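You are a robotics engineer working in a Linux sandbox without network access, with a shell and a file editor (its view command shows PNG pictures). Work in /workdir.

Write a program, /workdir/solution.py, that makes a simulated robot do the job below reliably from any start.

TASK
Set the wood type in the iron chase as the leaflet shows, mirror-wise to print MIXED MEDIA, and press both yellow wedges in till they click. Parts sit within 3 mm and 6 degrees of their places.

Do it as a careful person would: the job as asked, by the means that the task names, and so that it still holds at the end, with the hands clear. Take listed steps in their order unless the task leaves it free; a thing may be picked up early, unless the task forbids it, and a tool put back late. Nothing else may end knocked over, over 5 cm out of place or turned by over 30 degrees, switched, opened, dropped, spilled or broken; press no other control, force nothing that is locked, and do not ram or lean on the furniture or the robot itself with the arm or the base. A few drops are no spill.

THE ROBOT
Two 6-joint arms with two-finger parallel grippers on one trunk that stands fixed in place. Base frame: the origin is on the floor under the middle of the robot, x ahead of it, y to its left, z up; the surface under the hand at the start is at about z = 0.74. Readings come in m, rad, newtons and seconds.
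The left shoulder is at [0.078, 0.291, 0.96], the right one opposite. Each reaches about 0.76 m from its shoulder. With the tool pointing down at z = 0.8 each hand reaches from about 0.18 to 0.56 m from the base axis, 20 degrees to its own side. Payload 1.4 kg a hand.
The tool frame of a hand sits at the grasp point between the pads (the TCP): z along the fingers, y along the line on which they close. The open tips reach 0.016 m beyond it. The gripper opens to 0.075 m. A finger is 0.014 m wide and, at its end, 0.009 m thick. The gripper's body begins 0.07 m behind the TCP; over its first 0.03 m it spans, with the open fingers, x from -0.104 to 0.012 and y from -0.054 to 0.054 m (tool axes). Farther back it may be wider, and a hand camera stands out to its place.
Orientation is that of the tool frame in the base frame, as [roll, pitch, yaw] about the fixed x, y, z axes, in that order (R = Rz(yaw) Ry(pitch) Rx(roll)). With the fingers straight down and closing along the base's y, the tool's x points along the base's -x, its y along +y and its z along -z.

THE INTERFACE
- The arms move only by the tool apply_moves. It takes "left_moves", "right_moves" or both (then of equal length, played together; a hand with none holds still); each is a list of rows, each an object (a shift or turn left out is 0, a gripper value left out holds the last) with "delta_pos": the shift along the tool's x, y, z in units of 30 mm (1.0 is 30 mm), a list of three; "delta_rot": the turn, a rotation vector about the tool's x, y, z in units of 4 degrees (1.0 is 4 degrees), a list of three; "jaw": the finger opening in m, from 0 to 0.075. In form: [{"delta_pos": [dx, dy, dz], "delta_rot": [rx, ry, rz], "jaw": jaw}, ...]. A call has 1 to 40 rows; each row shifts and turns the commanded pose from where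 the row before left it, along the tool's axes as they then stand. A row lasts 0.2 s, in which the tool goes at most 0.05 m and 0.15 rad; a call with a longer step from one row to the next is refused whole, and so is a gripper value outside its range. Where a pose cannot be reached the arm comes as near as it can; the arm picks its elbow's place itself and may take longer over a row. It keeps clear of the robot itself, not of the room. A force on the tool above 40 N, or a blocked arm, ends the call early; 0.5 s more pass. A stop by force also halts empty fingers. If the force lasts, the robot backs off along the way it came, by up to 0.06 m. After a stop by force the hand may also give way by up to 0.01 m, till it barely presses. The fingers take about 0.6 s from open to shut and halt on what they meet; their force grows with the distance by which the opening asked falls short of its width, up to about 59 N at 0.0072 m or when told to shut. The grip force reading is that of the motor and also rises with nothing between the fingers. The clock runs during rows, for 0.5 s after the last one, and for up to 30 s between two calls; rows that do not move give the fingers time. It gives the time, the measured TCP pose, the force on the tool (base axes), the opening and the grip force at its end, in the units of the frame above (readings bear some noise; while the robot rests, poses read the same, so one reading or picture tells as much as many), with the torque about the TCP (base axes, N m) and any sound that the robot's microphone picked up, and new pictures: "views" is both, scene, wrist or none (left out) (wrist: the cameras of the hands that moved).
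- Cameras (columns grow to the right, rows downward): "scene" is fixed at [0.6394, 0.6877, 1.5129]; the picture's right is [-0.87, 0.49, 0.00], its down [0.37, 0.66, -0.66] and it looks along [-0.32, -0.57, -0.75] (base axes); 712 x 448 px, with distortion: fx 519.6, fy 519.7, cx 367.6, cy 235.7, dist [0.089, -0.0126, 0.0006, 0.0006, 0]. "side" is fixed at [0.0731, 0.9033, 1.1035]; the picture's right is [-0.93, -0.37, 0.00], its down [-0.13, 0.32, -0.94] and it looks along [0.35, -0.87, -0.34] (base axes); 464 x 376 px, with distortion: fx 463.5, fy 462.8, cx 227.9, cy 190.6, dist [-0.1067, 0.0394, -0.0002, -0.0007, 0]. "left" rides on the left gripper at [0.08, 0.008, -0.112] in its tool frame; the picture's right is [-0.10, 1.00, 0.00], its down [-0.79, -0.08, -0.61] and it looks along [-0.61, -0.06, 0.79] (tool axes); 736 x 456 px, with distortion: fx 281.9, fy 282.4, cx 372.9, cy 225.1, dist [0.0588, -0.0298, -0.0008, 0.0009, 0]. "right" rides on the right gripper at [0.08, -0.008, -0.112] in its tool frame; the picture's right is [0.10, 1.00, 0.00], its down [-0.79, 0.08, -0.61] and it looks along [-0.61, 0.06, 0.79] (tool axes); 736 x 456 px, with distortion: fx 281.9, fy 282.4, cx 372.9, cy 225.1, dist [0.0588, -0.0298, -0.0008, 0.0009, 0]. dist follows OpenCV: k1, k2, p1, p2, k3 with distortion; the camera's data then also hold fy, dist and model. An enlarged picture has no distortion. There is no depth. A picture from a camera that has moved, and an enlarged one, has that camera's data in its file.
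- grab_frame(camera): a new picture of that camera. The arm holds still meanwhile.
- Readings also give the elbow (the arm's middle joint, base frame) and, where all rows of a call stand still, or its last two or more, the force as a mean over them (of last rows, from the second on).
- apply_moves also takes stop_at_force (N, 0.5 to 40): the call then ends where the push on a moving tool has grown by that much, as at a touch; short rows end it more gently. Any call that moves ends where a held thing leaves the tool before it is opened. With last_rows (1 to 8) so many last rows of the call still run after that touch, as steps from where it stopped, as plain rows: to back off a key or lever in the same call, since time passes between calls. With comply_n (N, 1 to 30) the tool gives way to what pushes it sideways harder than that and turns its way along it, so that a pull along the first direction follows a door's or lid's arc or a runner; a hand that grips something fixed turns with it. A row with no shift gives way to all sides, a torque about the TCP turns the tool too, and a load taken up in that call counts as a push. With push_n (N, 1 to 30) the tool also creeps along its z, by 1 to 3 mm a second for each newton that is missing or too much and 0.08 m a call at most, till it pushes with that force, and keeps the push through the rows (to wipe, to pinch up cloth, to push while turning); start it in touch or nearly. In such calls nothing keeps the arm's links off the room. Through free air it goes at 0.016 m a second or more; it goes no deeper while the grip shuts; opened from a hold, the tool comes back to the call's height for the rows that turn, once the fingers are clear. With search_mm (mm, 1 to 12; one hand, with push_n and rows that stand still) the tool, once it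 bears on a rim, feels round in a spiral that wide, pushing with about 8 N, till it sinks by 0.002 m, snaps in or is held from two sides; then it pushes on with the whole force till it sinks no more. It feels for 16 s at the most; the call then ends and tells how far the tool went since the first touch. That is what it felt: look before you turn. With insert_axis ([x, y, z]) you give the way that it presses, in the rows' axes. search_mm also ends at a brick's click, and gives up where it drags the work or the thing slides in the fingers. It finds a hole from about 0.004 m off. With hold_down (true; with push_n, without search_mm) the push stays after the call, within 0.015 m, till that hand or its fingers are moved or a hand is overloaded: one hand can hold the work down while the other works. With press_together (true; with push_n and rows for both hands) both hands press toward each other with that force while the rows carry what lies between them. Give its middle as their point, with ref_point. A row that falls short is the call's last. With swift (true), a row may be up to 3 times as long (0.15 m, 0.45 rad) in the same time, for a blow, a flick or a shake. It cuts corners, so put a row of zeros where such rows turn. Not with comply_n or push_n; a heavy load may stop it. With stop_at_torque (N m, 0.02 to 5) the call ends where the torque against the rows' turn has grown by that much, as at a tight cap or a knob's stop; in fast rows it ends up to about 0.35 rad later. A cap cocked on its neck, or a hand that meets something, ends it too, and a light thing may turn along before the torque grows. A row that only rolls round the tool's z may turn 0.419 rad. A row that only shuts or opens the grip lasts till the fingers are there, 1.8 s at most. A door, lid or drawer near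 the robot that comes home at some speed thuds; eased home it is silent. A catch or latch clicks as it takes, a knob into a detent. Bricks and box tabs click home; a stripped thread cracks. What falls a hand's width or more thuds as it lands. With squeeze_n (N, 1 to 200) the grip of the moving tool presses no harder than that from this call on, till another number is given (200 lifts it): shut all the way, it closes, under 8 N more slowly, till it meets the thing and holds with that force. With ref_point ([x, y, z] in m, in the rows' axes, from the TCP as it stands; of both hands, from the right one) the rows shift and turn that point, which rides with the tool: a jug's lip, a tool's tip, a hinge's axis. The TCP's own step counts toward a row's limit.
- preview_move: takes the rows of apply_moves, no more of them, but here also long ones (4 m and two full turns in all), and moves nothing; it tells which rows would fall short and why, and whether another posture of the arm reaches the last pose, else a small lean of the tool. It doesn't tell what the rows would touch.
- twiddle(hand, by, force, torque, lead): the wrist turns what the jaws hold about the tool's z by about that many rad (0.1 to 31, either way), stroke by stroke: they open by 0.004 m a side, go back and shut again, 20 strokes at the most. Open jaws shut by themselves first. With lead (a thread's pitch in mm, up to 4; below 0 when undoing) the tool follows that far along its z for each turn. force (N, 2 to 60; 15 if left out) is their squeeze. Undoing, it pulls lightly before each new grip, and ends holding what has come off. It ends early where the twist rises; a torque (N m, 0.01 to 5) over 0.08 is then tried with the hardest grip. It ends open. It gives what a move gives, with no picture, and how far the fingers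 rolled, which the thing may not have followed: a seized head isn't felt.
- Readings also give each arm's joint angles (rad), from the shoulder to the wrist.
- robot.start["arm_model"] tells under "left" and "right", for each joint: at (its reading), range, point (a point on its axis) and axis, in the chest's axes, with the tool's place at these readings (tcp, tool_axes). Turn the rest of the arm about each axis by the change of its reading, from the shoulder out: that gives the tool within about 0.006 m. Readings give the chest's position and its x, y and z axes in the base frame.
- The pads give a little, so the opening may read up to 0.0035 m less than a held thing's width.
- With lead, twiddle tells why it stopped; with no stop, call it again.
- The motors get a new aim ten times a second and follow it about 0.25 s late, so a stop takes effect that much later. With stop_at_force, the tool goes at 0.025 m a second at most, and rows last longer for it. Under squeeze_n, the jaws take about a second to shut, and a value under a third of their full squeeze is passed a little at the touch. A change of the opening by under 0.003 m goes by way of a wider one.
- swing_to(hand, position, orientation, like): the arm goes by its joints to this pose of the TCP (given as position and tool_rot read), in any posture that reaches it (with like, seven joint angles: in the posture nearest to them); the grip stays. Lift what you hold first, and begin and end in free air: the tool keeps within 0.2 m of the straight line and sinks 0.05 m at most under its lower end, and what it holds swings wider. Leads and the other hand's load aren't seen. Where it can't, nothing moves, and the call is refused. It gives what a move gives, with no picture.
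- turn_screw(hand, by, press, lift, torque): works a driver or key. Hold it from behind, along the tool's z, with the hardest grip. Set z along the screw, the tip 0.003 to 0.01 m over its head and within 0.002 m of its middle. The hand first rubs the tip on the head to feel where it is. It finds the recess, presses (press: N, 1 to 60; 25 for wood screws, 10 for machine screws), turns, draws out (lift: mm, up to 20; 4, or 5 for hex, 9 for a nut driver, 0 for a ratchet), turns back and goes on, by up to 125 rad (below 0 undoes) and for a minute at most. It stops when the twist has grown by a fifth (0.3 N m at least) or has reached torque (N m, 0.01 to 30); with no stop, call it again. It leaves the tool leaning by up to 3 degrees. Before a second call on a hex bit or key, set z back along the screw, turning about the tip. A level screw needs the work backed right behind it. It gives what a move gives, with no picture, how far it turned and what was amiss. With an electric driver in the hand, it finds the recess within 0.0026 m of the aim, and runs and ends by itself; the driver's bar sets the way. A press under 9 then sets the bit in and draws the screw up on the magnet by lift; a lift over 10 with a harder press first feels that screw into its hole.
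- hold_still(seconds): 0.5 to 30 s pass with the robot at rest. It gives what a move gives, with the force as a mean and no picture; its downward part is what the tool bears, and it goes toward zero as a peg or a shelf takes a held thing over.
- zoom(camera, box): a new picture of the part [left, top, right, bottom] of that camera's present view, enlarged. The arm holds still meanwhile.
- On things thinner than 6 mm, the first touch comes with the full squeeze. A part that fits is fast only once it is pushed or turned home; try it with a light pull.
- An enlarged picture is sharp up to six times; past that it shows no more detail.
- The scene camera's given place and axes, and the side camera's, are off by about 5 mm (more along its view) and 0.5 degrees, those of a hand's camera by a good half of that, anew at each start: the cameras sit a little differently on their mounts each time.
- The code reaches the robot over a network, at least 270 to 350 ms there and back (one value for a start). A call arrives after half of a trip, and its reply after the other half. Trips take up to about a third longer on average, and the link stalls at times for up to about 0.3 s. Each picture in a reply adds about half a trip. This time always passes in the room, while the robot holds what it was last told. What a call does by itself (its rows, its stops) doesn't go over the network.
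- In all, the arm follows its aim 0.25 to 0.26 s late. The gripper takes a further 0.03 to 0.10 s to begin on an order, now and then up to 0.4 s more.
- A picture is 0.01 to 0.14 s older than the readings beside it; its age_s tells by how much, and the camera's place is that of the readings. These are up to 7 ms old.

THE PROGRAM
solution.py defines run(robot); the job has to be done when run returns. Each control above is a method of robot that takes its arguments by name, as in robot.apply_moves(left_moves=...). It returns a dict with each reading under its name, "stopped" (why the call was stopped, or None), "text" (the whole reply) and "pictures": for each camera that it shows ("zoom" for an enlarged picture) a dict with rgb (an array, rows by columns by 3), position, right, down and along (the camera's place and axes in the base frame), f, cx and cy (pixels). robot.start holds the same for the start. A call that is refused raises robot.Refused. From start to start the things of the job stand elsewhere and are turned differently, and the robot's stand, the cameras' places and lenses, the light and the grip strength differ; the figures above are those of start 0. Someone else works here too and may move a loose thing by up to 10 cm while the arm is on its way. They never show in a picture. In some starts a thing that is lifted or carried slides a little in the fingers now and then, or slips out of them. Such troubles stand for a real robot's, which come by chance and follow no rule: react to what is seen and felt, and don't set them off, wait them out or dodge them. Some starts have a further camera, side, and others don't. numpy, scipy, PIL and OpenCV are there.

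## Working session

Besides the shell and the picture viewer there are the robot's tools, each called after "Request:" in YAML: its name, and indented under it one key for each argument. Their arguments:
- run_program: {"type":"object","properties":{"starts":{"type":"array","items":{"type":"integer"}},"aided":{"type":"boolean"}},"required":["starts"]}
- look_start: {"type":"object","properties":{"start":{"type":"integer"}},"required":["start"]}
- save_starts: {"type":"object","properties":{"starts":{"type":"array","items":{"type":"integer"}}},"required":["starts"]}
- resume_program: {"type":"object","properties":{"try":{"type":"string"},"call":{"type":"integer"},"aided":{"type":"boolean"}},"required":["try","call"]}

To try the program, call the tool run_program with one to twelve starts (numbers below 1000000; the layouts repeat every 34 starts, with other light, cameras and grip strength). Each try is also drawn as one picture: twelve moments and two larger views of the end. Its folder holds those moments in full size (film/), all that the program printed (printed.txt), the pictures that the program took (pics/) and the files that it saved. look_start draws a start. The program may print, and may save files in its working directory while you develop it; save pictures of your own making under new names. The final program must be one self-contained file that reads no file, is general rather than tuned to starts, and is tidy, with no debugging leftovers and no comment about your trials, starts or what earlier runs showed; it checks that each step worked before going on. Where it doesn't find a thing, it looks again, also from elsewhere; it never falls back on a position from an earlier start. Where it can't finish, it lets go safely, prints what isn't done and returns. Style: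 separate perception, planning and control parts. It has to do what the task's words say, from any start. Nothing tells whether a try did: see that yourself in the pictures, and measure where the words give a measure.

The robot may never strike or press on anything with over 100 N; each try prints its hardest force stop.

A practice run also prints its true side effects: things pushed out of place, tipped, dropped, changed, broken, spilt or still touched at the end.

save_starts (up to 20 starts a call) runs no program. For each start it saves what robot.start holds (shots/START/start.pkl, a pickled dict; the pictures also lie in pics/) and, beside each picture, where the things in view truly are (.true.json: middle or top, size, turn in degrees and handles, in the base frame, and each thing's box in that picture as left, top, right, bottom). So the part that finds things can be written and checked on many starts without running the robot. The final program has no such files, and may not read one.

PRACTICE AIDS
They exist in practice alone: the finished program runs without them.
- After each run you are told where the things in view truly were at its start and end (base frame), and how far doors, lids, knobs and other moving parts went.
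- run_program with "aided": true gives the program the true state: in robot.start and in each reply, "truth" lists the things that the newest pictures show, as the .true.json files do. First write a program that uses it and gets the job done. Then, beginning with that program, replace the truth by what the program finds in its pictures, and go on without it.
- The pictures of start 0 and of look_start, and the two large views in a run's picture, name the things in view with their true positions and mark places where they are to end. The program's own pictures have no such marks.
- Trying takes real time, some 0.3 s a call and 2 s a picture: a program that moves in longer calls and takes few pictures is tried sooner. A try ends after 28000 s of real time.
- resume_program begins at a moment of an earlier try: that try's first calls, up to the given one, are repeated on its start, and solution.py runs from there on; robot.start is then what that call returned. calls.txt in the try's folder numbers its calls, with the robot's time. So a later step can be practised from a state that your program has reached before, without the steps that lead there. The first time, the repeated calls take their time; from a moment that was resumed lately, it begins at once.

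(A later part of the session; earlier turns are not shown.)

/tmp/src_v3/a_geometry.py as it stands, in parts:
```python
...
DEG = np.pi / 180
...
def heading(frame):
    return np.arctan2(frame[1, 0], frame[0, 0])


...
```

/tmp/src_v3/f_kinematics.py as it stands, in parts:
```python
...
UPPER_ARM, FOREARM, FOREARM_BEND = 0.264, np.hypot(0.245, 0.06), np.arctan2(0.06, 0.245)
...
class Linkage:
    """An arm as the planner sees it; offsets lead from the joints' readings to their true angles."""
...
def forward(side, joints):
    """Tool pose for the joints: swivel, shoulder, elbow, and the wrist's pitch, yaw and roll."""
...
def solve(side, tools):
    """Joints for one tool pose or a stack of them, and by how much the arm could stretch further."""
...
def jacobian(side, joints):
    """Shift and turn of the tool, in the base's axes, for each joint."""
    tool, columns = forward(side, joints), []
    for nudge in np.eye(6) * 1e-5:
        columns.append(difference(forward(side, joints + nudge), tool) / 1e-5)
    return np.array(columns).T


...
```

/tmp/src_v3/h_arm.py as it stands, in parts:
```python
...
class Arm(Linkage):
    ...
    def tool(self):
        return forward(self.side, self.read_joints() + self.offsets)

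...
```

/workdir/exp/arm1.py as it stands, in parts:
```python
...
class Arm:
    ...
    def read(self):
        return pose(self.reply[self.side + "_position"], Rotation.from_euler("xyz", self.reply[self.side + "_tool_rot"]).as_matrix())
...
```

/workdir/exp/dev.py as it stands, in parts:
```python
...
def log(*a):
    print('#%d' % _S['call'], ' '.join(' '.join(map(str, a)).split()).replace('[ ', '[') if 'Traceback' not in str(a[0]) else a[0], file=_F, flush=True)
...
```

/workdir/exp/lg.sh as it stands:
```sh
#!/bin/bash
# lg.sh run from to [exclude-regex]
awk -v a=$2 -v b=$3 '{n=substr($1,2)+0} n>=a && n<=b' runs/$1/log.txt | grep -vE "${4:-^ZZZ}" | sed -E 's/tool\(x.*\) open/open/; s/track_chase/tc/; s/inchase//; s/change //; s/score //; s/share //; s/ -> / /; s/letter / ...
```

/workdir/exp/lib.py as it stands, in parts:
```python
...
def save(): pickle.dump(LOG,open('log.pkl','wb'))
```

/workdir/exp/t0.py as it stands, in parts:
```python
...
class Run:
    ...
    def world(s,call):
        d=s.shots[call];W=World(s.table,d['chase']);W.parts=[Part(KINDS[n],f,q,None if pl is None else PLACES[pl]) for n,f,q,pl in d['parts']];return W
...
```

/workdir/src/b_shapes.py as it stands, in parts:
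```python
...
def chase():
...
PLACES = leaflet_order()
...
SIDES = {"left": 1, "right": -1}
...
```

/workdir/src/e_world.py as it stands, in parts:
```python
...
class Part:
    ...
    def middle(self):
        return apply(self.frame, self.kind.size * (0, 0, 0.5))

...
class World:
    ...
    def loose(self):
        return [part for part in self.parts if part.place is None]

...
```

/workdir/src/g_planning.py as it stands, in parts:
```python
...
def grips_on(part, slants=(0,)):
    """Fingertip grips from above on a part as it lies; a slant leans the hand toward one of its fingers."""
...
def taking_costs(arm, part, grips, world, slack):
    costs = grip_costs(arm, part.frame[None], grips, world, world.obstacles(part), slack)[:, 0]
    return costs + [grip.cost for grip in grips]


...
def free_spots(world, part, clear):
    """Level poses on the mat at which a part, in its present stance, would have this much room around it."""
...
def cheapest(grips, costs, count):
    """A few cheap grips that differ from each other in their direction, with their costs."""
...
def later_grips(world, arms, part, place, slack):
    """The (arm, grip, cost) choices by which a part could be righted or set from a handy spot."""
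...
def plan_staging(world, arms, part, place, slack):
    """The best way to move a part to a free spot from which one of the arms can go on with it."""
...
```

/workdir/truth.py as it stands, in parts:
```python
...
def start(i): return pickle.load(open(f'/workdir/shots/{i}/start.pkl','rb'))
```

View /workdir/runs/019_start19/film.png

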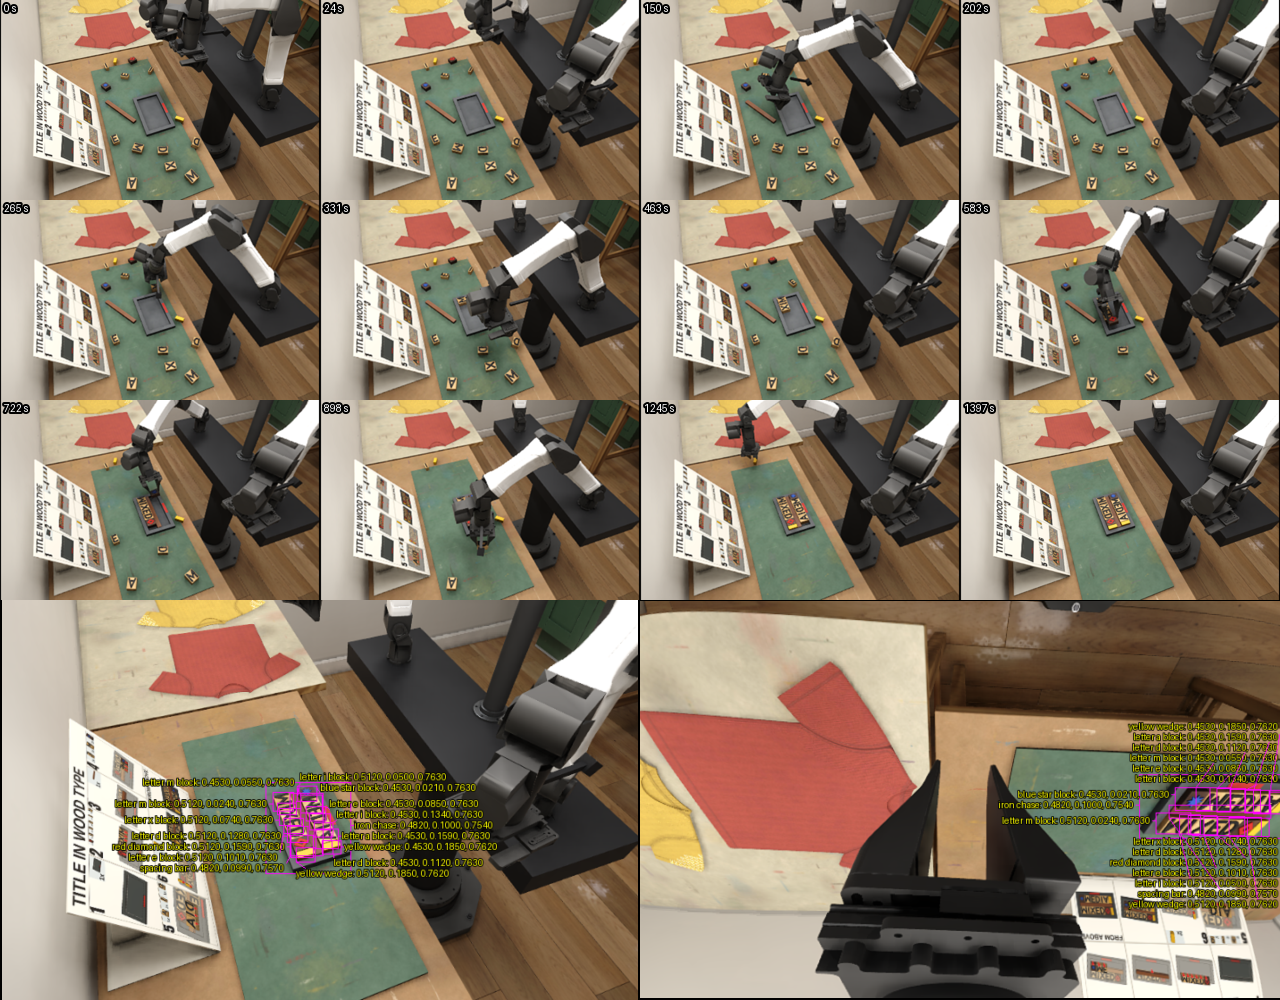

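```bash
cd /workdir; grep -nE '!!|====|plan_move' runs/019_start19/log.txt | sed -E 's/^[0-9]+://; s/tool\(x.*\) open/open/; s/letter //; s/plan_move -> //' | grep -v advance | cut -c1-135
```

```text
#44 M left cost 1.4 pitch +35 open 56 (615.8 230.2 745.4 | -0.4 -0.3 y51.4) DIRECT
#66 !! Setback the M does not go in
#73 M right cost 0.9 pitch +30 open 56 (425.1 -62.1 748.1 | 0.2 -0.6 y-102.1) DIRECT
#93 I left cost 1.2 pitch -25 open 56 (340.9 292.3 744.3 | 13.0 -9.9 y-1.8) DIRECT
#96 !! Setback the I is not where it was
#104 I left cost 1.3 pitch +35 open 56 (396.0 -193.9 743.5 | 0.5 -1.3 y136.2) DIRECT
#125 X left cost 0.5 pitch -20 open 56 (527.4 352.2 741.8 | -0.0 0.2 y77.9) DIRECT
#142 E right cost 2.0 pitch +10 open 56 (537.3 -204.5 741.3 | 0.7 0.2 y55.8) to (420.3 -96.8 746.0 | 0.0 -0.0 y17.4)
#161 E left cost 0.3 pitch -15 open 56 (425.0 -95.7 745.5 | 0.0 0.3 y17.3) DIRECT
#181 D left cost 0.0 pitch -5 open 56 (388.8 298.8 743.4 | -7.2 7.5 y136.2) DIRECT
#200 red diamond right cost 6.9 pitch +50 open 56 (459.5 -315.0 742.3 | 2.0 -0.2 y101.6) DIRECT
#220 spacing bar left cost 3.6 pitch +30 open 34 (631.4 13.8 743.9 | 1.8 -1.7 y-64.1) to (510.8 354.6 746.0 | 0.0 -0.0 y-2.6)
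#240 spacing bar left cost 0.0 pitch +5 open 34 (511.0 358.6 744.0 | -0.4 -0.1 y-2.2) DIRECT
#271 blue star right cost 1.4 pitch +35 open 56 (646.2 -168.0 741.2 | -0.2 1.1 y21.9) DIRECT
#302 M left cost 2.0 pitch +0 open 56 (472.0 418.9 745.6 | -0.6 -0.1 y-163.7) to (475.8 356.2 746.0 | 0.0 -0.0 y77.4)
#318 M left cost 0.6 pitch +15 open 56 (476.8 355.7 745.3 | 0.2 -1.3 y77.5) DIRECT
#335 E left cost 4.1 pitch +45 open 56 (688.3 154.4 746.2 | 0.1 -0.5 y4.2) to (471.1 251.3 746.0 | 0.0 -0.0 y17.4)
#350 E left cost 0.3 pitch +10 open 56 (473.1 250.5 744.7 | -0.1 -0.3 y17.4) DIRECT
#366 D left cost 0.1 pitch +5 open 56 (527.7 281.8 744.7 | 0.1 -0.1 y-110.8) DIRECT
#384 None
#387 !! Setback no grip is found for the I
#403 I right cost 5.1 pitch +50 open 56 (607.0 -316.8 741.1 | -0.9 0.1 y0.9) to (436.1 252.9 746.0 | 0.0 -0.0 y57.4)
#405 !! Setback the I lies otherwise than thought
#405 I right cost 5.9 pitch +45 open 56 (610.7 -313.2 740.2 | -0.2 -2.6 y1.0) DIRECT
#425 !! Setback the I does not sit right
#428 A left cost 3.4 pitch +40 open 56 (681.8 356.3 745.6 | 0.3 -0.4 y-25.3) to (541.0 248.1 746.0 | 0.0 -0.0 y77.4)
#443 A left cost 0.1 pitch +0 open 56 (541.8 245.5 746.0 | 0.0 -0.3 y77.0) DIRECT
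#464 yellow wedge left cost 1.0 pitch -10 open 54 (396.9 166.6 747.6 | 2.7 -0.2 y44.9) DIRECT
#466 !! Setback the yellow wedge lies otherwise than thought
#466 yellow wedge left cost 1.1 pitch -15 open 54 (396.9 159.2 744.9 | -7.2 13.9 y44.2) DIRECT
#468 !! Setback the yellow wedge lies otherwise than thought
#468 yellow wedge left cost 1.0 pitch -15 open 54 (400.7 167.4 747.1 | 4.3 -1.7 y42.5) DIRECT
#499 yellow wedge right cost 9.2 pitch +5 open 32 (552.8 -349.0 733.5 | 0.4 0.6 y155.2) to (523.6 -136.5 746.0 | 0.0 -0.0 y-142.6)
#521 yellow wedge left cost 4.1 pitch +40 open 32 (521.7 -136.3 742.5 | -1.2 -0.2 y-142.6) to (506.0 249.7 746.0 | 0.0 -0.0 y-122.6)
#540 !! Setback the yellow wedge has slipped from the fingers
#542 yellow wedge left cost 0.6 pitch +0 open 54 (501.9 248.6 743.7 | -0.2 -4.5 y56.9) DIRECT
```

```bash
cd /workdir; export OMP_NUM_THREADS=1 OPENBLAS_NUM_THREADS=1; cat > /tmp/p1.py <<'E'
exec(open('/workdir/exp/t0.py').read())
R=Run('019_start19');print(R.table.mat[:3,3],heading(R.table.mat)/DEG,R.table.half*1e3,R.table.stand[0][:3,3]*1e3,R.table.stand[1:]);
print([l for l in open(R.dir+'/log.txt') if 'calibrate' in l][-1])
ARMS=[Linkage(s,np.zeros(6)) for s in SIDES]
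for c,pl in ((200,5),(384,11)):
    W=R.world(c);print(c,[(q.kind.name[-5:],q.middle()[:2]*1e3) for q in W.loose()],W.chase[:3,3]*1e3)
    part=[q for q in W.loose() if q.kind is PLACES[pl].kind][0]
    spots=free_spots(W,part,.026);print(len(spots),np.unique((spots[:,:2,3]*100).round(),axis=0).tolist())
    G=grips_on(part)
    for arm in ARMS:
        t=taking_costs(arm,part,G,W,0);print(arm.side,[(round(np.degrees(-np.arcsin(g.tool[2,0]))),g.tool[:2,1].round().tolist(),round(x,1)) for g,x in cheapest(G,t,6)])
    print([(a.side,round(np.degrees(-np.arcsin(g.tool[2,0]))),round(x,1)) for a,g,x in later_grips(W,ARMS,part,PLACES[pl],0)])
    print(plan_staging(W,ARMS,part,PLACES[pl],0).cost)
E
python3 /tmp/p1.py; W=150 exp/lg.sh 019_start19 50 66 'fit_chase'
```

```text
[0.5 0.1 0.7] -2.590805053710937 [156.2 392.9] [718.2  67.8 746. ] (array([-0. , -0.2, -0.3]), array([0.3, 0.2, 0. ]))
#25 calibrate -> 9 sightings [-2.6 0.2 -1.1 -2.9 0.3 -0.9] [-3.5 1.5 -1.2 3.5 0.6 6. ] (490.2 79.1 744.7 | 0.0 -0.0 y-92.8)

200 [('ter M', array([472.5, 420.1])), ('wedge', array([396. , 166.6])), ('ter D', array([529.2, 282.3])), ('amond', array([ 459.8, -314.9])), ('g bar', array([631.1,  13.8])), ('ter E', array([688.3, 154.4])), (' star', array([ 646.4, -167.9])), ('wedge', array([ 550.4, -349.8])), ('ter A', array([681.7, 356.3])), ('ter I', array([686.1, -47.6]))] [490.8  75.5 745.8]
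700 [[41.0, -27.0], [41.0, -24.0], [42.0, -20.0], [42.0, -17.0], [42.0, -13.0], [42.0, -10.0], [44.0, 25.0], [44.0, 29.0], [44.0, 32.0], [45.0, -27.0], [45.0, -24.0], [45.0, -20.0], [45.0, -17.0], [45.0, -13.0], [46.0, -10.0], [47.0, 32.0], [48.0, -27.0], [48.0, -24.0], [49.0, -20.0], [49.0, -17.0], [49.0, -13.0], [49.0, -10.0], [51.0, 35.0], [52.0, -28.0], [52.0, -24.0], [52.0, -21.0], [52.0, -17.0], [52.0, -14.0], [53.0, -10.0], [55.0, -28.0], [55.0, -24.0], [55.0, 35.0], [55.0, 39.0], [55.0, 42.0], [56.0, -21.0], [56.0, -17.0], [56.0, -14.0], [56.0, -10.0], [58.0, 35.0], [58.0, 39.0], [58.0, 42.0], [59.0, -28.0], [59.0, -24.0], [59.0, -21.0], [60.0, -10.0], [60.0, -7.0], [61.0, 18.0], [61.0, 21.0], [61.0, 24.0], [61.0, 28.0], [61.0, 31.0], [62.0, -28.0], [62.0, -25.0], [62.0, 38.0], [62.0, 42.0], [64.0, 21.0], [65.0, 24.0], [65.0, 28.0]]
left []
right [(0, [0.0, 1.0], np.float64(0.0)), (0, [1.0, -0.0], np.float64(0.0)), (0, [-0.0, -1.0], np.float64(0.0)), (15, [-0.0, -1.0], np.float64(0.2)), (15, [1.0, -0.0], np.float64(0.2)), (-15, [-0.0, -1.0], np.float64(0.2))]
[('left', 0, np.float64(0.0)), ('left', 5, np.float64(0.1)), ('left', 0, np.float64(0.0)), ('left', 5, np.float64(0.1)), ('right', 50, np.float64(6.6)), ('right', 50, np.float64(6.6))]
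6.931823700245231
384 [('wedge', array([396. , 166.6])), ('wedge', array([ 550.4, -349.8])), ('ter A', array([681.7, 356.3])), ('ter I', array([686.1, -47.6]))] [490.8  76.1 744.9]
700 [[41.0, -27.0], [41.0, -24.0], [42.0, -20.0], [42.0, -17.0], [42.0, -13.0], [42.0, -10.0], [44.0, 25.0], [44.0, 29.0], [44.0, 32.0], [44.0, 36.0], [44.0, 39.0], [44.0, 43.0], [45.0, -27.0], [45.0, -24.0], [45.0, -20.0], [45.0, -17.0], [45.0, -13.0], [46.0, -10.0], [47.0, 25.0], [47.0, 29.0], [47.0, 32.0], [48.0, -27.0], [48.0, -24.0], [48.0, 36.0], [48.0, 39.0], [48.0, 43.0], [49.0, -20.0], [49.0, -17.0], [49.0, -13.0], [49.0, -10.0], [51.0, 25.0], [51.0, 28.0], [51.0, 32.0], [51.0, 35.0], [51.0, 39.0], [51.0, 42.0], [52.0, -28.0], [52.0, -24.0], [52.0, -21.0], [52.0, -17.0], [52.0, -14.0], [53.0, -10.0], [54.0, 25.0], [54.0, 28.0], [54.0, 32.0], [55.0, -28.0], [55.0, -24.0], [55.0, 35.0], [55.0, 39.0], [55.0, 42.0], [56.0, -21.0], [56.0, -17.0], [56.0, -14.0], [56.0, -10.0], [58.0, 25.0], [58.0, 28.0], [58.0, 32.0], [58.0, 35.0], [58.0, 39.0], [58.0, 42.0], [59.0, -28.0], [59.0, -24.0], [59.0, -21.0], [59.0, -17.0], [59.0, -14.0], [60.0, -10.0], [60.0, -7.0], [60.0, -3.0], [60.0, 0.0], [60.0, 4.0], [60.0, 7.0], [60.0, 11.0], [61.0, 14.0], [61.0, 18.0], [61.0, 21.0], [61.0, 24.0], [61.0, 28.0], [61.0, 31.0], [62.0, -28.0], [62.0, -25.0], [62.0, 35.0], [62.0, 38.0], [62.0, 42.0], [63.0, -21.0], [63.0, -18.0], [63.0, -14.0], [63.0, -11.0], [63.0, -7.0], [63.0, -4.0], [63.0, -0.0], [64.0, 3.0], [64.0, 7.0], [64.0, 10.0], [64.0, 14.0], [64.0, 17.0], [64.0, 21.0], [65.0, 24.0], [65.0, 28.0], [65.0, 42.0]]
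left []
right []
[('left', -5, np.float64(0.6)), ('left', 10, np.float64(0.7)), ('left', -5, np.float64(0.6)), ('left', 10, np.float64(0.7)), ('right', 40, np.float64(5.7)), ('right', 40, np.float64(5.7))]
inf
#50 move l 2 gap 56.0 F [5.9, -1.4, -1.5]
#51 move l 3 gap 56.0 F [2.8, -0.8, -2.1]
#52 move l 3 gap 56.0 F [3.9, -1.1, -0.3]
#52 settle [-1.9 -0.8 -3.5 0.2 0.4 -0 ]
#53 move l 3 gap 38.6 F [0.9, 0.3, -1.0]
#54 move l 5 gap 38.6 F [-3.9, 2.0, -2.0]
#55 fit_held 0.87 0.80 [1.4 -0.1 0.5 -0.7 -0.5 -0.5]
#55 set_in (76.4 30.1 5.0 | 0.0 0 y0.0)
#55 route vias 1
#56 move l 27 gap 38.6 F [6.9, -1.8, -0.5]
#56 line_up
#57 fit_held 0.91 0.79 [-2 0.1 0.6 0.1 0.3 0.2]
#57 tc True [2 2.6 3.2 1 -0.6 -0.3] M (64.1 20.4 38.6 | -1.6 1.8 y0.7) TRUE(65.0 20.0 37.5 | tilt 3 y1)
#58 move l 2 gap 38.6 F [6.1, -2.0, -1.2]
#58 settle [-0.1 0.7 -1.6 0.3 -0.1 0.2]
#59 move l 18 gap 38.6 F [-5.2, 1.9, 3.8]
#60 fit_held 0.93 0.79 [-0.2 -0 0.1 0.1 0 0.1]
#60 tc True [-1.5 1.3 -0.4 -0.1 -0 0.2] M (90.2 40.4 17.0 | 1.0 -0.9 y-0.5) TRUE(90.0 40.0 16.5 | tilt 1 y0)
#61 move l 7 gap 38.6 F [2.6, -0.3, -1.3]
#61 line_up
#62 fit_held 0.91 0.79 [0 0 0 -0 -0.1 -0 ]
#62 tc True [-0.9 0.3 0.4 0.1 0.1 0 ] M (69.2 25.6 33.6 | -0.3 -0.3 y-0.2) TRUE(70.0 25.0 32.5 | tilt 0 y0)
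#63 move l 2 gap 38.6 F [4.7, -1.7, 0.0]
#63 settle [-0.7 -1.1 -0.5 -0.4 0.1 -0.3]
#64 move l 18 gap 38.6 F [-4.8, 2.8, 3.2]
#65 fit_held 0.94 0.79 [-0.1 0 0 0 0.1 -0 ]
#65 tc True [1.7 -1.2 -0.4 0 -0.1 0.1] M (87.0 44.5 16.6 | 0.6 -0.6 y-0.4) TRUE(86.0 44.0 16.5 | tilt 1 y0)
#66 move l 7 gap 38.6 F [4.8, -1.7, -0.7]
#66 !! Setback the M does not go in
#66 unload
#66 put_down
```

```bash
cd /workdir; export OMP_NUM_THREADS=1 OPENBLAS_NUM_THREADS=1; cat > /tmp/j1.py <<'E'
exec(open('/workdir/exp/t0.py').read())
np.set_printoptions(precision=2,suppress=True,linewidth=200)
def load(run): return pickle.load(open(f'/workdir/runs/{run}/sends.pkl','rb'))
if __name__=='__main__':
    S=load(sys.argv[1]);lo,hi=map(int,sys.argv[2:4])
    for s in S:
        if lo<=s['call']<=hi:
            print(s['call'],s['side'][0],s['by'][:6],len(s['aims']),'q',(s['after'][1:4]/DEG).round(),'mv',((s['after']-s['before'])/DEG)[:4],'lag',((s['aims'][-1]-s['after'])/DEG)[:4],'sag',(s['state'][1:4,0]/DEG),'f',s['state'][1:4,1]/DEG)
E
python3 /tmp/j1.py 019_start19 45 66
```

```text
45 l travel 10 q [62. 50. 54.] mv [-10.56  10.79  -6.71  -1.86] lag [-0.27  1.48 -1.15  0.41] sag [ 0.66 -0.52  0.02] f [0.55 0.57 0.4 ]
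47 l settle 4 q [65. 52. 51.] mv [ 0.09  2.21  2.1  -2.52] lag [-0.07  1.15  0.01 -0.08] sag [ 0.82 -0.55  0.44] f [0.56 0.57 0.37]
49 l settle 4 q [66. 52. 50.] mv [ 0.17  1.48  0.63 -1.94] lag [-0.03  0.63  0.93 -0.8 ] sag [ 0.73 -0.55  0.39] f [0.56 0.57 0.37]
50 l settle 2 q [66. 53. 48.] mv [-0.28 -0.24  1.5  -1.19] lag [-0.1  -0.44 -0.29  0.16] sag [ 0.53 -0.32  0.16] f [0.55 0.61 0.39]
51 l settle 3 q [66. 53. 49.] mv [ 0.29  0.02 -0.61  0.84] lag [ 0.04 -0.64 -1.    0.17] sag [ 0.4  -0.44  0.25] f [0.6  0.59 0.38]
52 l settle 3 q [66. 53. 49.] mv [-0.3  -0.08  0.09 -0.38] lag [-0.16 -0.55 -0.23 -0.29] sag [ 0.4  -0.44  0.12] f [0.6  0.59 0.32]
53 l close_ 3 q [66. 53. 49.] mv [-0.17 -0.02  0.07  0.01] lag [ 0.04  0.41 -0.5   0.1 ] sag [ 0.4  -0.44  0.11] f [0.6  0.59 0.33]
54 l rise 5 q [64. 48. 56.] mv [-0.01 -2.44 -4.51  7.5 ] lag [-0.11 -0.89 -0.99  0.55] sag [ 0.4  -0.44  0.11] f [0.6  0.59 0.33]
56 l travel 27 q [56. 63. 50.] mv [-12.08  -7.78  14.65  -6.44] lag [-0.13 -0.74  0.13 -0.35] sag [ 0.4  -0.44  0.11] f [0.6  0.59 0.33]
58 l settle 2 q [56. 65. 47.] mv [-0.09 -0.84  2.91 -4.02] lag [-0.02 -0.68 -0.11 -0.07] sag [-0.05 -0.45  0.  ] f [0.61 0.59 0.33]
59 l set_in 18 q [63. 56. 47.] mv [-1.12  6.95 -8.67 -0.17] lag [ 0.15  1.92 -0.67 -0.91] sag [-0.06 -0.56  0.12] f [0.61 0.59 0.33]
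61 l set_in 7 q [57. 63. 47.] mv [ 1.25 -6.84  8.75  0.  ] lag [ 0.18 -1.15  0.39 -0.23] sag [-0.06 -0.56  0.12] f [0.61 0.59 0.33]
63 l settle 2 q [56. 64. 47.] mv [-0.29 -1.21  1.69 -0.85] lag [-0.14 -0.74 -0.06 -0.1 ] sag [-0.06 -0.56  0.12] f [0.61 0.59 0.33]
64 l set_in 18 q [64. 54. 48.] mv [ -1.     7.66 -10.08   0.83] lag [-0.01  1.18  0.76 -1.94] sag [-0.1  -0.59  0.17] f [0.61 0.59 0.33]
66 l set_in 7 q [56. 64. 47.] mv [ 0.69 -8.45 11.29 -1.6 ] lag [ 0.27 -1.01  0.67 -0.68] sag [-0.1  -0.59  0.17] f [0.61 0.59 0.33]
```

```bash
cd /workdir; export OMP_NUM_THREADS=1 OPENBLAS_NUM_THREADS=1; cat > /tmp/j2.py <<'E'
exec(open('/tmp/j1.py').read().split("if __name__")[0])
D=[]
for run in sorted(glob.glob('/workdir/runs/019_*')):
    for s in load(run.split('/')[-1]):
        if s['touching'] is False and s['done']:
            A=s['aims'];mot=A[-1]-A[-2] if len(A)>1 else 0*A[-1]
            D.append(dict(s,run=run[-2:]+s['side'][0],lag=(A[-1]-s['after'])/DEG,mv=(s['after']-s['before'])/DEG,mot=mot/DEG))
print(len(D))
def tau(q):
    lower=q[1]+q[2]-FOREARM_BEND;tilt=q[1]+q[2]+q[3]-np.pi
    return np.array([np.sin(q[1]),np.sin(lower),np.sin(tilt)])
for j in (0,1,2,3,4,5):
  print('joint',j)
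  for run in sorted({d['run'] for d in D})[::3]:
    d=[x for x in D if x['run']==run and abs(x['mv'][j])>.3 and np.sign(x['mot'][j])==np.sign(x['mv'][j])]
    y=np.array([x['lag'][j] for x in d]);sg=np.array([np.sign(x['mv'][j]) for x in d]);T=np.array([tau(x['after']) for x in d]);big=np.array([x['by']=='travel' for x in d])*1.
    out=[]
    for A in (np.c_[1+0*sg,sg],np.c_[1+0*sg,sg,T],np.c_[1+0*sg,sg,T,sg*big,sg*(T[:,0]-.6)]):
        w=np.ones(len(y))
        for _ in range(8):
            c=np.linalg.lstsq(A*w[:,None],y*w,rcond=None)[0];r=y-A@c;w=1/np.sqrt(1+(r/.3)**2)
        out.append(np.percentile(abs(r),[68,95]))
    print(' ',run,len(d),*out,c)
E
python3 /tmp/j2.py
```

```text
1192
joint 0
  10l 65 [0.13 0.23] [0.12 0.22] [0.11 0.2 ] [ 0.7   0.22  0.13 -0.72  0.04  0.03 -0.24]
  16r 40 [0.12 0.29] [0.13 0.24] [0.11 0.2 ] [ 0.15  0.16 -0.02 -0.1   0.25  0.12 -0.23]
  19l 97 [0.18 0.4 ] [0.19 0.41] [0.19 0.39] [-0.01  0.16 -0.24  0.3  -0.08  0.05  0.23]
  t1r 34 [0.18 0.35] [0.17 0.35] [0.16 0.37] [-0.06  0.29 -0.01  0.13 -0.05 -0.14 -0.05]
joint 1
  10l 93 [0.31 0.7 ] [0.26 0.55] [0.26 0.51] [ 0.14  0.8  -0.22 -0.02 -0.1  -0.05  0.64]
  16r 54 [0.24 0.53] [0.25 0.45] [0.22 0.52] [-0.43  0.67 -0.1   0.51  0.47  0.25  0.16]
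  19l 142 [0.31 0.76] [0.28 0.72] [0.26 0.64] [ 0.03  0.63 -0.14  0.04 -0.06  0.22  0.3 ]
  t1r 47 [0.26 0.62] [0.21 0.52] [0.19 0.49] [ 0.29  0.62  0.46 -0.27 -0.16  0.15  0.33]
joint 2
  10l 103 [0.44 1.09] [0.44 1.09] [0.45 1.01] [-0.96  0.45  0.06  0.58 -0.07  0.12  0.05]
  16r 53 [0.61 1.05] [0.48 1.14] [0.48 1.03] [-0.6   0.56 -0.32  0.59 -2.77 -0.05 -0.48]
  19l 154 [0.53 1.07] [0.52 1.08] [0.5  1.07] [ 0.28  0.43  0.68 -0.74  0.05  0.33 -0.3 ]
  t1r 50 [0.45 1.13] [0.35 1.03] [0.35 1.04] [-0.43  0.68 -0.97  0.28 -0.3  -0.2   0.16]
joint 3
  10l 96 [0.33 0.75] [0.3 0.7] [0.3  0.68] [-0.25  0.3  -0.11  0.46  0.32  0.08  0.14]
  16r 51 [0.5  1.02] [0.38 0.83] [0.42 0.75] [-0.54 -0.01 -0.89  1.12  2.6  -0.09  0.41]
  19l 149 [0.42 0.85] [0.41 0.84] [0.4  0.83] [-1.43  0.19 -0.46  1.69  0.27  0.07  0.01]
  t1r 49 [0.33 0.62] [0.27 0.6 ] [0.3  0.57] [ 0.1   0.24  0.43 -0.08  0.63  0.11  0.11]
joint 4
  10l 66 [0.19 0.47] [0.18 0.44] [0.18 0.36] [ 0.38  0.34  0.13 -0.57  0.31 -0.    0.27]
  16r 46 [0.12 0.32] [0.12 0.29] [0.12 0.33] [-0.04  0.38 -0.1   0.07  0.02  0.04 -0.02]
  19l 107 [0.2  0.44] [0.2 0.4] [0.19 0.34] [-0.22  0.31  0.05  0.08 -0.06  0.12  0.22]
  t1r 41 [0.15 0.47] [0.16 0.37] [0.14 0.38] [-0.01  0.4  -0.1   0.08  0.24 -0.01  0.05]
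joint 5
  10l 81 [0.24 0.45] [0.18 0.38] [0.17 0.33] [-1.35  0.22 -0.05  1.11 -0.41  0.12 -0.01]
  16r 46 [0.13 0.33] [0.15 0.33] [0.14 0.36] [-0.34  0.4  -0.01  0.31  0.03  0.05  0.06]
  19l 105 [0.24 0.37] [0.22 0.39] [0.2  0.39] [ 0.48  0.28  0.03 -0.41  0.04  0.05 -0.17]
  t1r 41 [0.21 0.39] [0.19 0.35] [0.16 0.31] [-0.48  0.23  0.27  0.42  0.33  0.08 -0.19]
```

```bash
cd /workdir; export OMP_NUM_THREADS=1 OPENBLAS_NUM_THREADS=1; cat > /tmp/j3.py <<'E'
exec(open('/tmp/j2.py').read().split("for j in (0,1")[0])
im=np.full((900,1500,3),255,np.uint8)
for row,j in enumerate((1,2,3)):
    for col,key in enumerate(('mv','q','mot')):
        x0,y0=col*500+250,row*300+150
        cv2.line(im,(x0-240,y0),(x0+240,y0),(200,200,200));cv2.line(im,(x0,y0-140),(x0,y0+140),(200,200,200))
        for g in (-1,1): cv2.line(im,(x0-240,y0+g*60),(x0+240,y0+g*60),(230,230,230))
        for run in sorted({d['run'] for d in D}):
            d=[x for x in D if x['run']==run];m=np.mean([np.median([x['lag'][j] for x in d if x['mot'][j]*s>0]) for s in (1,-1)])
            for x in d:
                v={'mv':np.arcsinh(x['mv'][j])*55,'q':(x['after'][j]/DEG-(35,85,55)[row])*4.5,'mot':np.arcsinh(x['mot'][j]*5)*65}[key]
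                cv2.circle(im,(int(x0+np.clip(v,-245,245)),int(y0-np.clip((x['lag'][j]-m)*60,-145,145))),2,(255,0,0) if x['mot'][j]>0 else (0,0,255),-1)
Image.fromarray(im).save('/workdir/pics/a.png')
E
rm -f pics/a.png; python3 /tmp/j3.py
```

```text
1192
```

View /workdir/pics/a.png

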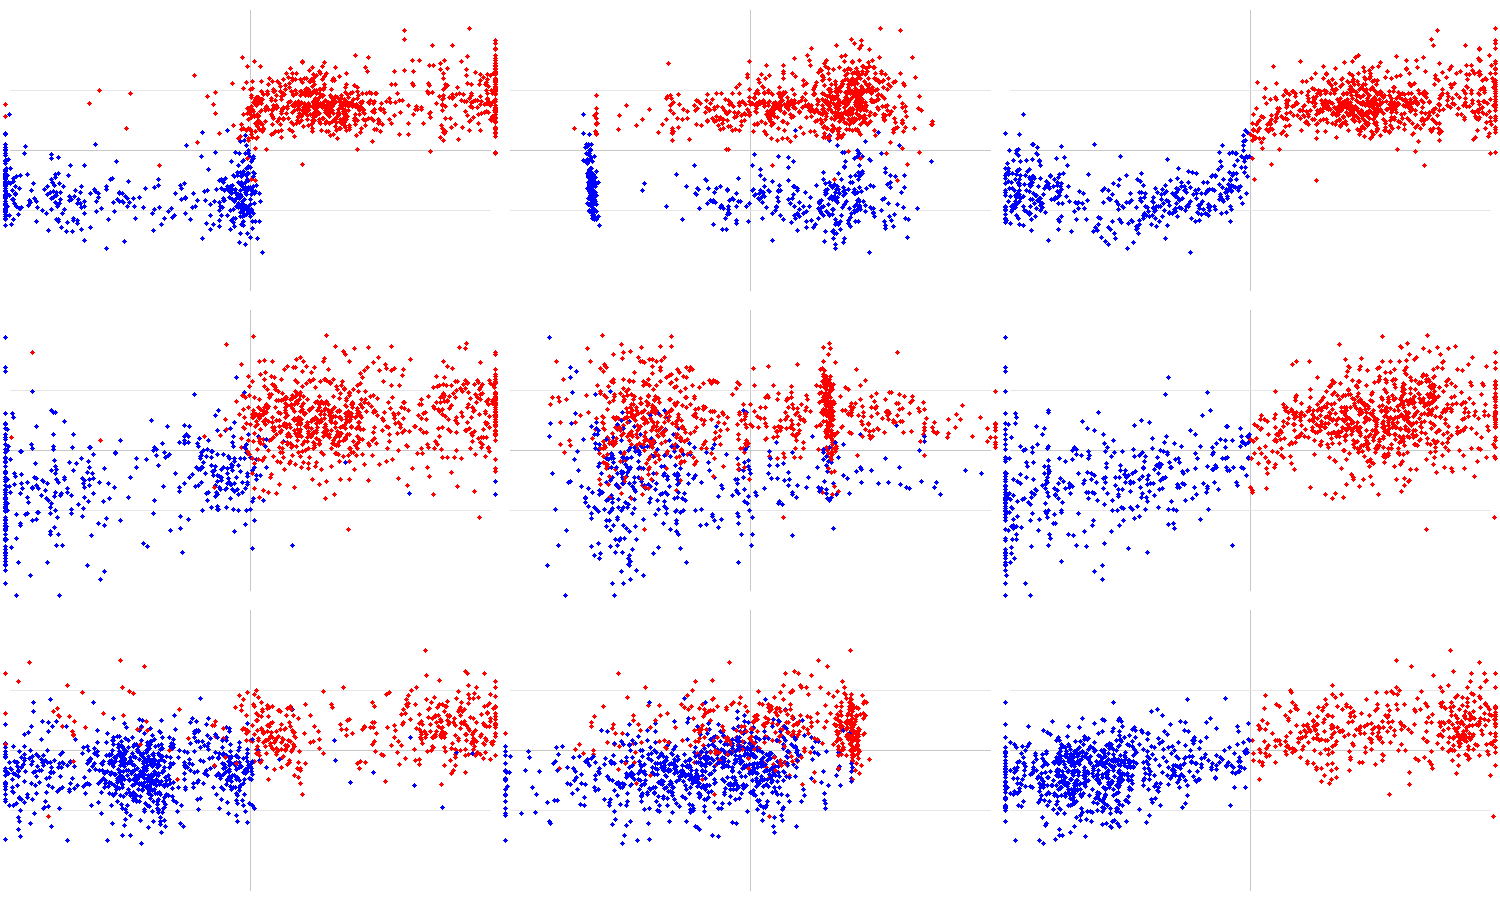

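```bash
cd /workdir; export OMP_NUM_THREADS=1 OPENBLAS_NUM_THREADS=1; cat > /tmp/j4.py <<'E'
exec(open('/tmp/j1.py').read().split("if __name__")[0])
SEQ=[]
for run in sorted(glob.glob('/workdir/runs/019_*')+glob.glob('/workdir/runs/02*')):
    S=load(run.split('/')[-1])
    for side in SIDES:
        seq=[]
        for s in S:
            if s['side']!=side: continue
            A=s['aims'];mot=A[-1]-A[0] if s['by']!='travel' else (A[-1]-A[-2])*8
            T=forward(side,s['after']);J=jacobian(side,s['after'])
            seq.append(dict(mot=mot/DEG,lag=(A[-1]-s['after'])/DEG,mv=(s['after']-s['before'])/DEG,use=s['touching'] is False and s['done'],by=s['by'],J=J[:3]*DEG*1e3,q=s['after'],loaded=s['loaded'],id=(run[-2:],s['call']),state=s['state']/DEG))
        SEQ.append(seq)
if __name__=='__main__':
  R=[];P=[]
  for seq in SEQ:
    prev=None
    for s in seq:
        if s['use'] and s['by']=='settle' and (abs(s['mot'][1:4])>.15).all():
            r=s['lag']-(s['state'][:,0]+s['state'][:,1]*np.sign(s['mot']));R.append(np.r_[r[1:4],s['J']@r,s['q'][2]/DEG,s['mot'][1:4]])
  R=np.array(R);print(len(R));print(np.corrcoef(R[:,:3].T));print(R[:,:6].std(0),R[:,:6].mean(0))
  for lo,hi in ((0,45),(45,55),(55,70),(70,180)):
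    m=(R[:,6]>lo)&(R[:,6]<hi);print(lo,m.sum(),R[m,:6].std(0),R[m,:6].mean(0))
  print(np.linalg.lstsq(np.c_[np.tanh(R[:,7:]/3),np.sign(R[:,7:]),np.ones(len(R))],R[:,:3],rcond=None)[0].T)
E
python3 /tmp/j4.py; grep -c . runs/019_start19/log.txt; grep -m2 -o 'joints allow.*' -r runs/019_start19/printed.txt; python3 - <<'E'
import pickle
s=pickle.load(open('/workdir/shots/0/start.pkl','rb'));print(s.keys());print(s['text'][:900])
E
```

```text
431
[[ 1.   -0.67  0.53]
 [-0.67  1.   -0.73]
 [ 0.53 -0.73  1.  ]]
[0.3  0.51 0.4  1.57 1.34 1.97] [-0.06  0.03 -0.05  0.26  0.01  0.4 ]
0 11 [0.54 0.71 0.63 1.07 1.27 3.23] [-0.1   0.1  -0.15  0.38 -0.66  0.6 ]
45 61 [0.37 0.66 0.5  1.72 1.5  3.16] [-0.09  0.03 -0.07  0.13 -0.39  0.82]
55 180 [0.29 0.54 0.39 1.73 1.5  1.95] [-0.08  0.09 -0.05  0.04  0.2   0.32]
70 179 [0.24 0.37 0.34 1.33 1.04 1.2 ] [-0.04 -0.03 -0.05  0.52 -0.    0.32]
[[ 0.26  0.2   0.31  0.01 -0.07 -0.07 -0.05]
 [-0.44 -0.26 -0.51  0.03 -0.13 -0.    0.03]
 [ 0.36  0.42  0.66 -0.04 -0.06 -0.2  -0.02]]
1412
dict_keys(['stopped', 'text', 'time_s', 'left_position', 'left_tool_rot', 'left_contact_force', 'left_torque', 'left_finger_gap', 'left_gripper_force', 'left_joint angles', 'left_elbow', 'right_position', 'right_tool_rot', 'right_contact_force', 'right_torque', 'right_finger_gap', 'right_gripper_force', 'right_joint angles', 'right_elbow', 'chest position', 'chest axes', 'pictures', 'arm_model'])
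time_s: 0.0
left_position: [0.288, 0.1726, 1.0051]
left_tool_rot: [3.138, 0.011, 3.14]
left_contact_force: [0.2, 0.1, 0.2]
left_torque: [-0.05, 0.01, 0.0]
left_finger_gap: 0.0751
left_gripper_force: 0.0
left_joint angles: [0.442, 0.103, 0.0, 1.616, 1.414, 1.578, 0.44]
left_elbow: [0.1015, 0.2793, 1.2231]
right_position: [0.2647, -0.0693, 0.9956]
right_tool_rot: [-3.138, 0.007, -3.137]
right_contact_force: [0.5, -0.2, -0.1]
right_torque: [-0.02, -0.02, 0.01]
right_finger_gap: 0.0748
right_gripper_force: 0.0
right_joint angles: [0.752, 0.258, 0.0, 1.47, 1.412, 1.578, 0.747]
right_elbow: [0.1232, -0.2402, 1.2156]
chest position: [0.0002, -0.0002, 0.96]
chest axes: [[1.0, 0.0, 0.0], [0.0, 1.0, 0.0], [0.0, 0.0, 1.0]]
```

```bash
cd /workdir; export OMP_NUM_THREADS=1 OPENBLAS_NUM_THREADS=1; cat > /tmp/j5.py <<'E'
exec(open('/tmp/j4.py').read().split("if __name__")[0])
from scipy.optimize import minimize
for seq in SEQ:
    for s in seq:
        J=jacobian('left',s['q']);ax=J[3:,1];s['n']=np.linalg.solve(J,np.r_[0,0,0,ax]);s['dp']=s['mot'][1:4].sum()
def replay(p,ret=False):
    noise=np.exp(p[:6]);nn,qs,qt,qf,qft=np.exp(p[6:11]);k=p[11];out=[];ids=[]
    for seq in SEQ:
        x=np.r_[np.zeros(6),[0.25,0.75,0.45,0.25,0.35,0.3]];P=np.diag(np.r_[[.3]*6,[.12]*6]**2)
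        for s in seq:
            big=min(1,np.abs(s['mv']).max()/17)
            P[range(6),range(6)]+=(qt*big*noise/.15)**2+(qs*noise/.15)**2;P[range(6,12),range(6,12)]+=(qft*big*noise/.15)**2+(qf*noise/.15)**2
            if not s['use']: continue
            m=(np.abs(s['mot'])>.15)&(np.abs(s['mv'])>.12)
            H=np.c_[np.eye(6),np.diag(np.sign(s['mot']))];r=s['lag']-H@x-k*np.tanh(s['dp']/3)*s['n']
            if s['by']=='settle' and m[1:3].all(): out.append(s['J']@(r*m+0));ids.append(s['id'])
            Rm=np.diag(noise**2)+nn**2*np.outer(s['n'],s['n'])
            if m.any():
                Hm=H[m];S=Hm@P@Hm.T+Rm[np.ix_(m,m)];K=P@Hm.T@np.linalg.inv(S);x=x+K@r[m];P=P-K@Hm@P
    out=np.array(out)
    return (out,ids) if ret else np.sqrt((out**2).sum(1)+1).mean()
p0=np.r_[np.log([.08,.15,.15,.15,.12,.1,.2,.03,.15,.02,.05]),0]
base=np.array([s['J']@((s['lag']-(s['state'][:,0]+s['state'][:,1]*np.sign(s['mot'])))*m) for seq in SEQ for s in seq for m in [(np.abs(s['mot'])>.15)&(np.abs(s['mv'])>.12)] if s['use'] and s['by']=='settle' and m[1:3].all()])
def rep(o): print(len(o),o.std(0),np.percentile(np.linalg.norm(o,axis=1),[50,90,97,100]))
rep(base);rep(replay(p0,1)[0]);print(SEQ[0][20]['n'],SEQ[0][20]['q']/DEG)
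r=minimize(lambda p:replay(p)+.003*((p-p0)[:11]**2).sum(),p0,method='Powell',options=dict(maxfev=700,xtol=.05,ftol=1e-3));print(np.exp(r.x[:11]).round(3),r.x[11]);rep(replay(r.x,1)[0])
E
timeout 550 python3 /tmp/j5.py
```

```text
Traceback (most recent call last):
  File "/tmp/j5.py", line 1, in <module>
    exec(open('/tmp/j4.py').read().split("if __name__")[0])
    ~~~~^^^^^^^^^^^^^^^^^^^^^^^^^^^^^^^^^^^^^^^^^^^^^^^^^^^
  File "<string>", line 1
    exec(open('/tmp/j1.py').read().split("
                                         ^
SyntaxError: unterminated string literal (detected at line 1)
```

```bash
cd /workdir; export OMP_NUM_THREADS=1 OPENBLAS_NUM_THREADS=1; sed -i '1s/.*/exec(open("\/tmp\/j4.py").read().rsplit("if __name__",1)[0])/' /tmp/j5.py; timeout 550 python3 /tmp/j5.py
```

```text
405 [1.53 1.06 1.73] [ 1.66  4.11  5.77 11.5 ]
405 [1.37 0.97 1.71] [1.63 3.66 5.98 9.97]
[-0.    1.16 -2.14  1.98  0.    0.  ] [-45.64  53.98  64.73  55.76  -4.51 -44.38]
[0.1  0.21 0.66 0.65 0.13 0.1  0.89 0.01 0.06 0.   0.01] 0.38472367000710583
405 [1.2  0.88 1.45] [1.47 3.14 4.57 9.34]
```

```bash
cd /workdir; export OMP_NUM_THREADS=1 OPENBLAS_NUM_THREADS=1; sed -i '$d' /tmp/j5.py; cat >> /tmp/j5.py <<'E'
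def P(noise,nn,qs,qt,qf,qft,k): return np.r_[np.log(np.r_[noise,nn,qs,qt,qf,qft]),k]
for name,p in dict(opt=P([.1,.21,.66,.65,.13,.1],.89,.01,.06,.003,.01,.38),nok=P([.1,.21,.66,.65,.13,.1],.89,.01,.06,.003,.01,0),
   diag=P([.1,.3,.66,.55,.13,.1],.001,.01,.06,.003,.01,0),diag2=P([.1,.3,.5,.4,.13,.1],.001,.015,.05,.003,.01,0),diag3=P([.1,.25,.5,.4,.13,.1],.001,.03,.05,.01,.01,0),
   null2=P([.1,.2,.25,.25,.13,.1],.3,.02,.05,.005,.01,0),null3=P([.1,.2,.4,.4,.13,.1],.6,.02,.05,.005,.01,0),null4=P([.1,.2,.4,.4,.13,.1],.6,.04,.07,.015,.02,0)).items():
    print(name,end=' ');rep(replay(p,1)[0])
o,ids=replay(P([.1,.21,.66,.65,.13,.1],.89,.01,.06,.003,.01,0),1)
for i in np.argsort(-np.linalg.norm(o,axis=1))[:14]: print(ids[i],o[i],base[i])
E
timeout 550 python3 /tmp/j5.py
```

```text
405 [1.53 1.06 1.73] [ 1.66  4.11  5.77 11.5 ]
405 [1.37 0.97 1.71] [1.63 3.66 5.98 9.97]
[-0.    1.16 -2.14  1.98  0.    0.  ] [-45.64  53.98  64.73  55.76  -4.51 -44.38]
opt 405 [1.21 0.88 1.46] [1.48 3.17 4.62 9.38]
nok 405 [1.22 0.89 1.47] [1.46 3.14 4.79 9.36]
diag 405 [1.3  0.94 1.65] [ 1.57  3.7   5.62 11.54]
diag2 405 [1.31 0.94 1.65] [ 1.59  3.69  5.59 11.47]
diag3 405 [1.37 0.97 1.74] [ 1.65  3.85  6.08 13.4 ]
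null2 405 [1.25 0.91 1.51] [1.49 3.37 4.87 8.62]
null3 405 [1.23 0.9  1.48] [1.49 3.32 4.91 9.06]
null4 405 [1.29 0.92 1.54] [1.53 3.55 5.15 8.69]
('19', 227) [-2.1   0.05 -9.12] [ 2.26 -1.19 -3.22]
('t6', 362) [ 6.58 -4.78  3.54] [ 5.35 -3.88  4.51]
('t6', 172) [ 3.35 -0.23  5.94] [ 0.8  -0.23 -1.52]
('16', 187) [ 2.22 -1.14  6.1 ] [ 1.73 -0.89  2.49]
('t6', 118) [5.25 0.68 3.21] [5.62 0.66 3.74]
('19', 532) [ 2.1  -2.07  4.87] [ 1.98 -2.35  4.21]
('t1', 165) [3.43 3.64 2.35] [-0.08 -0.23 -0.06]
('t6', 119) [-4.38 -0.85 -3.  ] [-5.46 -1.04 -3.57]
('19', 214) [0.7  0.44 5.21] [0.85 0.38 8.83]
('16', 385) [ 3.88 -2.11  2.4 ] [ 4.15 -2.07  2.61]
('19', 529) [ 2.66 -1.62  3.89] [ 3.14 -2.24  3.98]
('t1', 90) [-2.79  3.2  -2.47] [-3.95  3.81 -2.58]
('16', 186) [ 0.56 -0.62  4.73] [ 1.41 -0.68  4.86]
('t6', 363) [-2.47  1.8  -3.51] [-6.46  4.71 -8.26]
```

```bash
cd /workdir; export OMP_NUM_THREADS=1 OPENBLAS_NUM_THREADS=1; python3 - <<'E'
s=open('/tmp/j5.py').read().split('def P(noise')[0]
s=s.replace("            m=(np.abs(s['mot'])>.15)&(np.abs(s['mv'])>.12)\n","            m=(np.abs(s['mot'])>.15)&(np.abs(s['mv'])>.12);m0=m\n            if ALL: m=np.abs(s['mot'])>.15\n            if s['by']=='settle' and last==s['id'][1]-1 and lastby=='settle': P[range(12),range(12)]+=(RETRY*np.tile(noise,2))**2\n            last,lastby=s['id'][1],s['by']\n").replace("s['by']=='settle' and m[1:3].all(): out.append(s['J']@(r*m+0))","s['by']=='settle' and m0[1:3].all(): out.append(s['J']@(r*m0))").replace("    for seq in SEQ:\n        x=","    for seq in SEQ:\n        last=lastby=0;x=").replace("rep(base);rep(replay(p0,1)[0]);","")
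s+='''
def P(noise,nn,qs,qt,qf,qft,k): return np.r_[np.log(np.r_[noise,nn,qs,qt,qf,qft]),k]
for ALL in (0,1):
  for RETRY in (0,.4):
    for name,p in dict(a=P([.1,.2,.3,.3,.13,.1],.4,.02,.05,.005,.01,0),b=P([.1,.2,.3,.3,.13,.1],.4,.015,.035,.015,.035,0),c=P([.1,.2,.3,.3,.13,.1],.4,.01,.04,.01,.04,0)).items():
        print(ALL,RETRY,name,end=' ');rep(replay(p,1)[0])
'''
open('/tmp/j6.py','w').write(s)
E
python3 /tmp/j6.py
```

```text
[-0.    1.16 -2.14  1.98  0.    0.  ] [-45.64  53.98  64.73  55.76  -4.51 -44.38]
0 0 a 405 [1.24 0.9  1.49] [1.48 3.34 4.89 8.77]
0 0 b 405 [1.28 0.93 1.57] [ 1.56  3.36  4.75 10.23]
0 0 c 405 [1.28 0.93 1.57] [ 1.58  3.4   4.72 10.22]
0 0.4 a 405 [1.31 0.93 1.56] [1.56 3.51 5.04 9.61]
0 0.4 b 405 [1.32 0.95 1.6 ] [ 1.58  3.51  4.73 10.33]
0 0.4 c 405 [1.32 0.95 1.6 ] [ 1.58  3.51  4.74 10.32]
1 0 a 405 [1.26 0.91 1.48] [1.48 3.42 4.96 8.64]
1 0 b 405 [1.3  0.94 1.53] [ 1.57  3.41  4.75 10.13]
1 0 c 405 [1.3  0.94 1.53] [ 1.55  3.45  4.78 10.12]
1 0.4 a 405 [1.33 0.95 1.55] [1.54 3.62 4.92 9.17]
1 0.4 b 405 [1.35 0.96 1.57] [ 1.57  3.57  4.71 10.24]
1 0.4 c 405 [1.34 0.96 1.57] [ 1.58  3.57  4.71 10.24]
```

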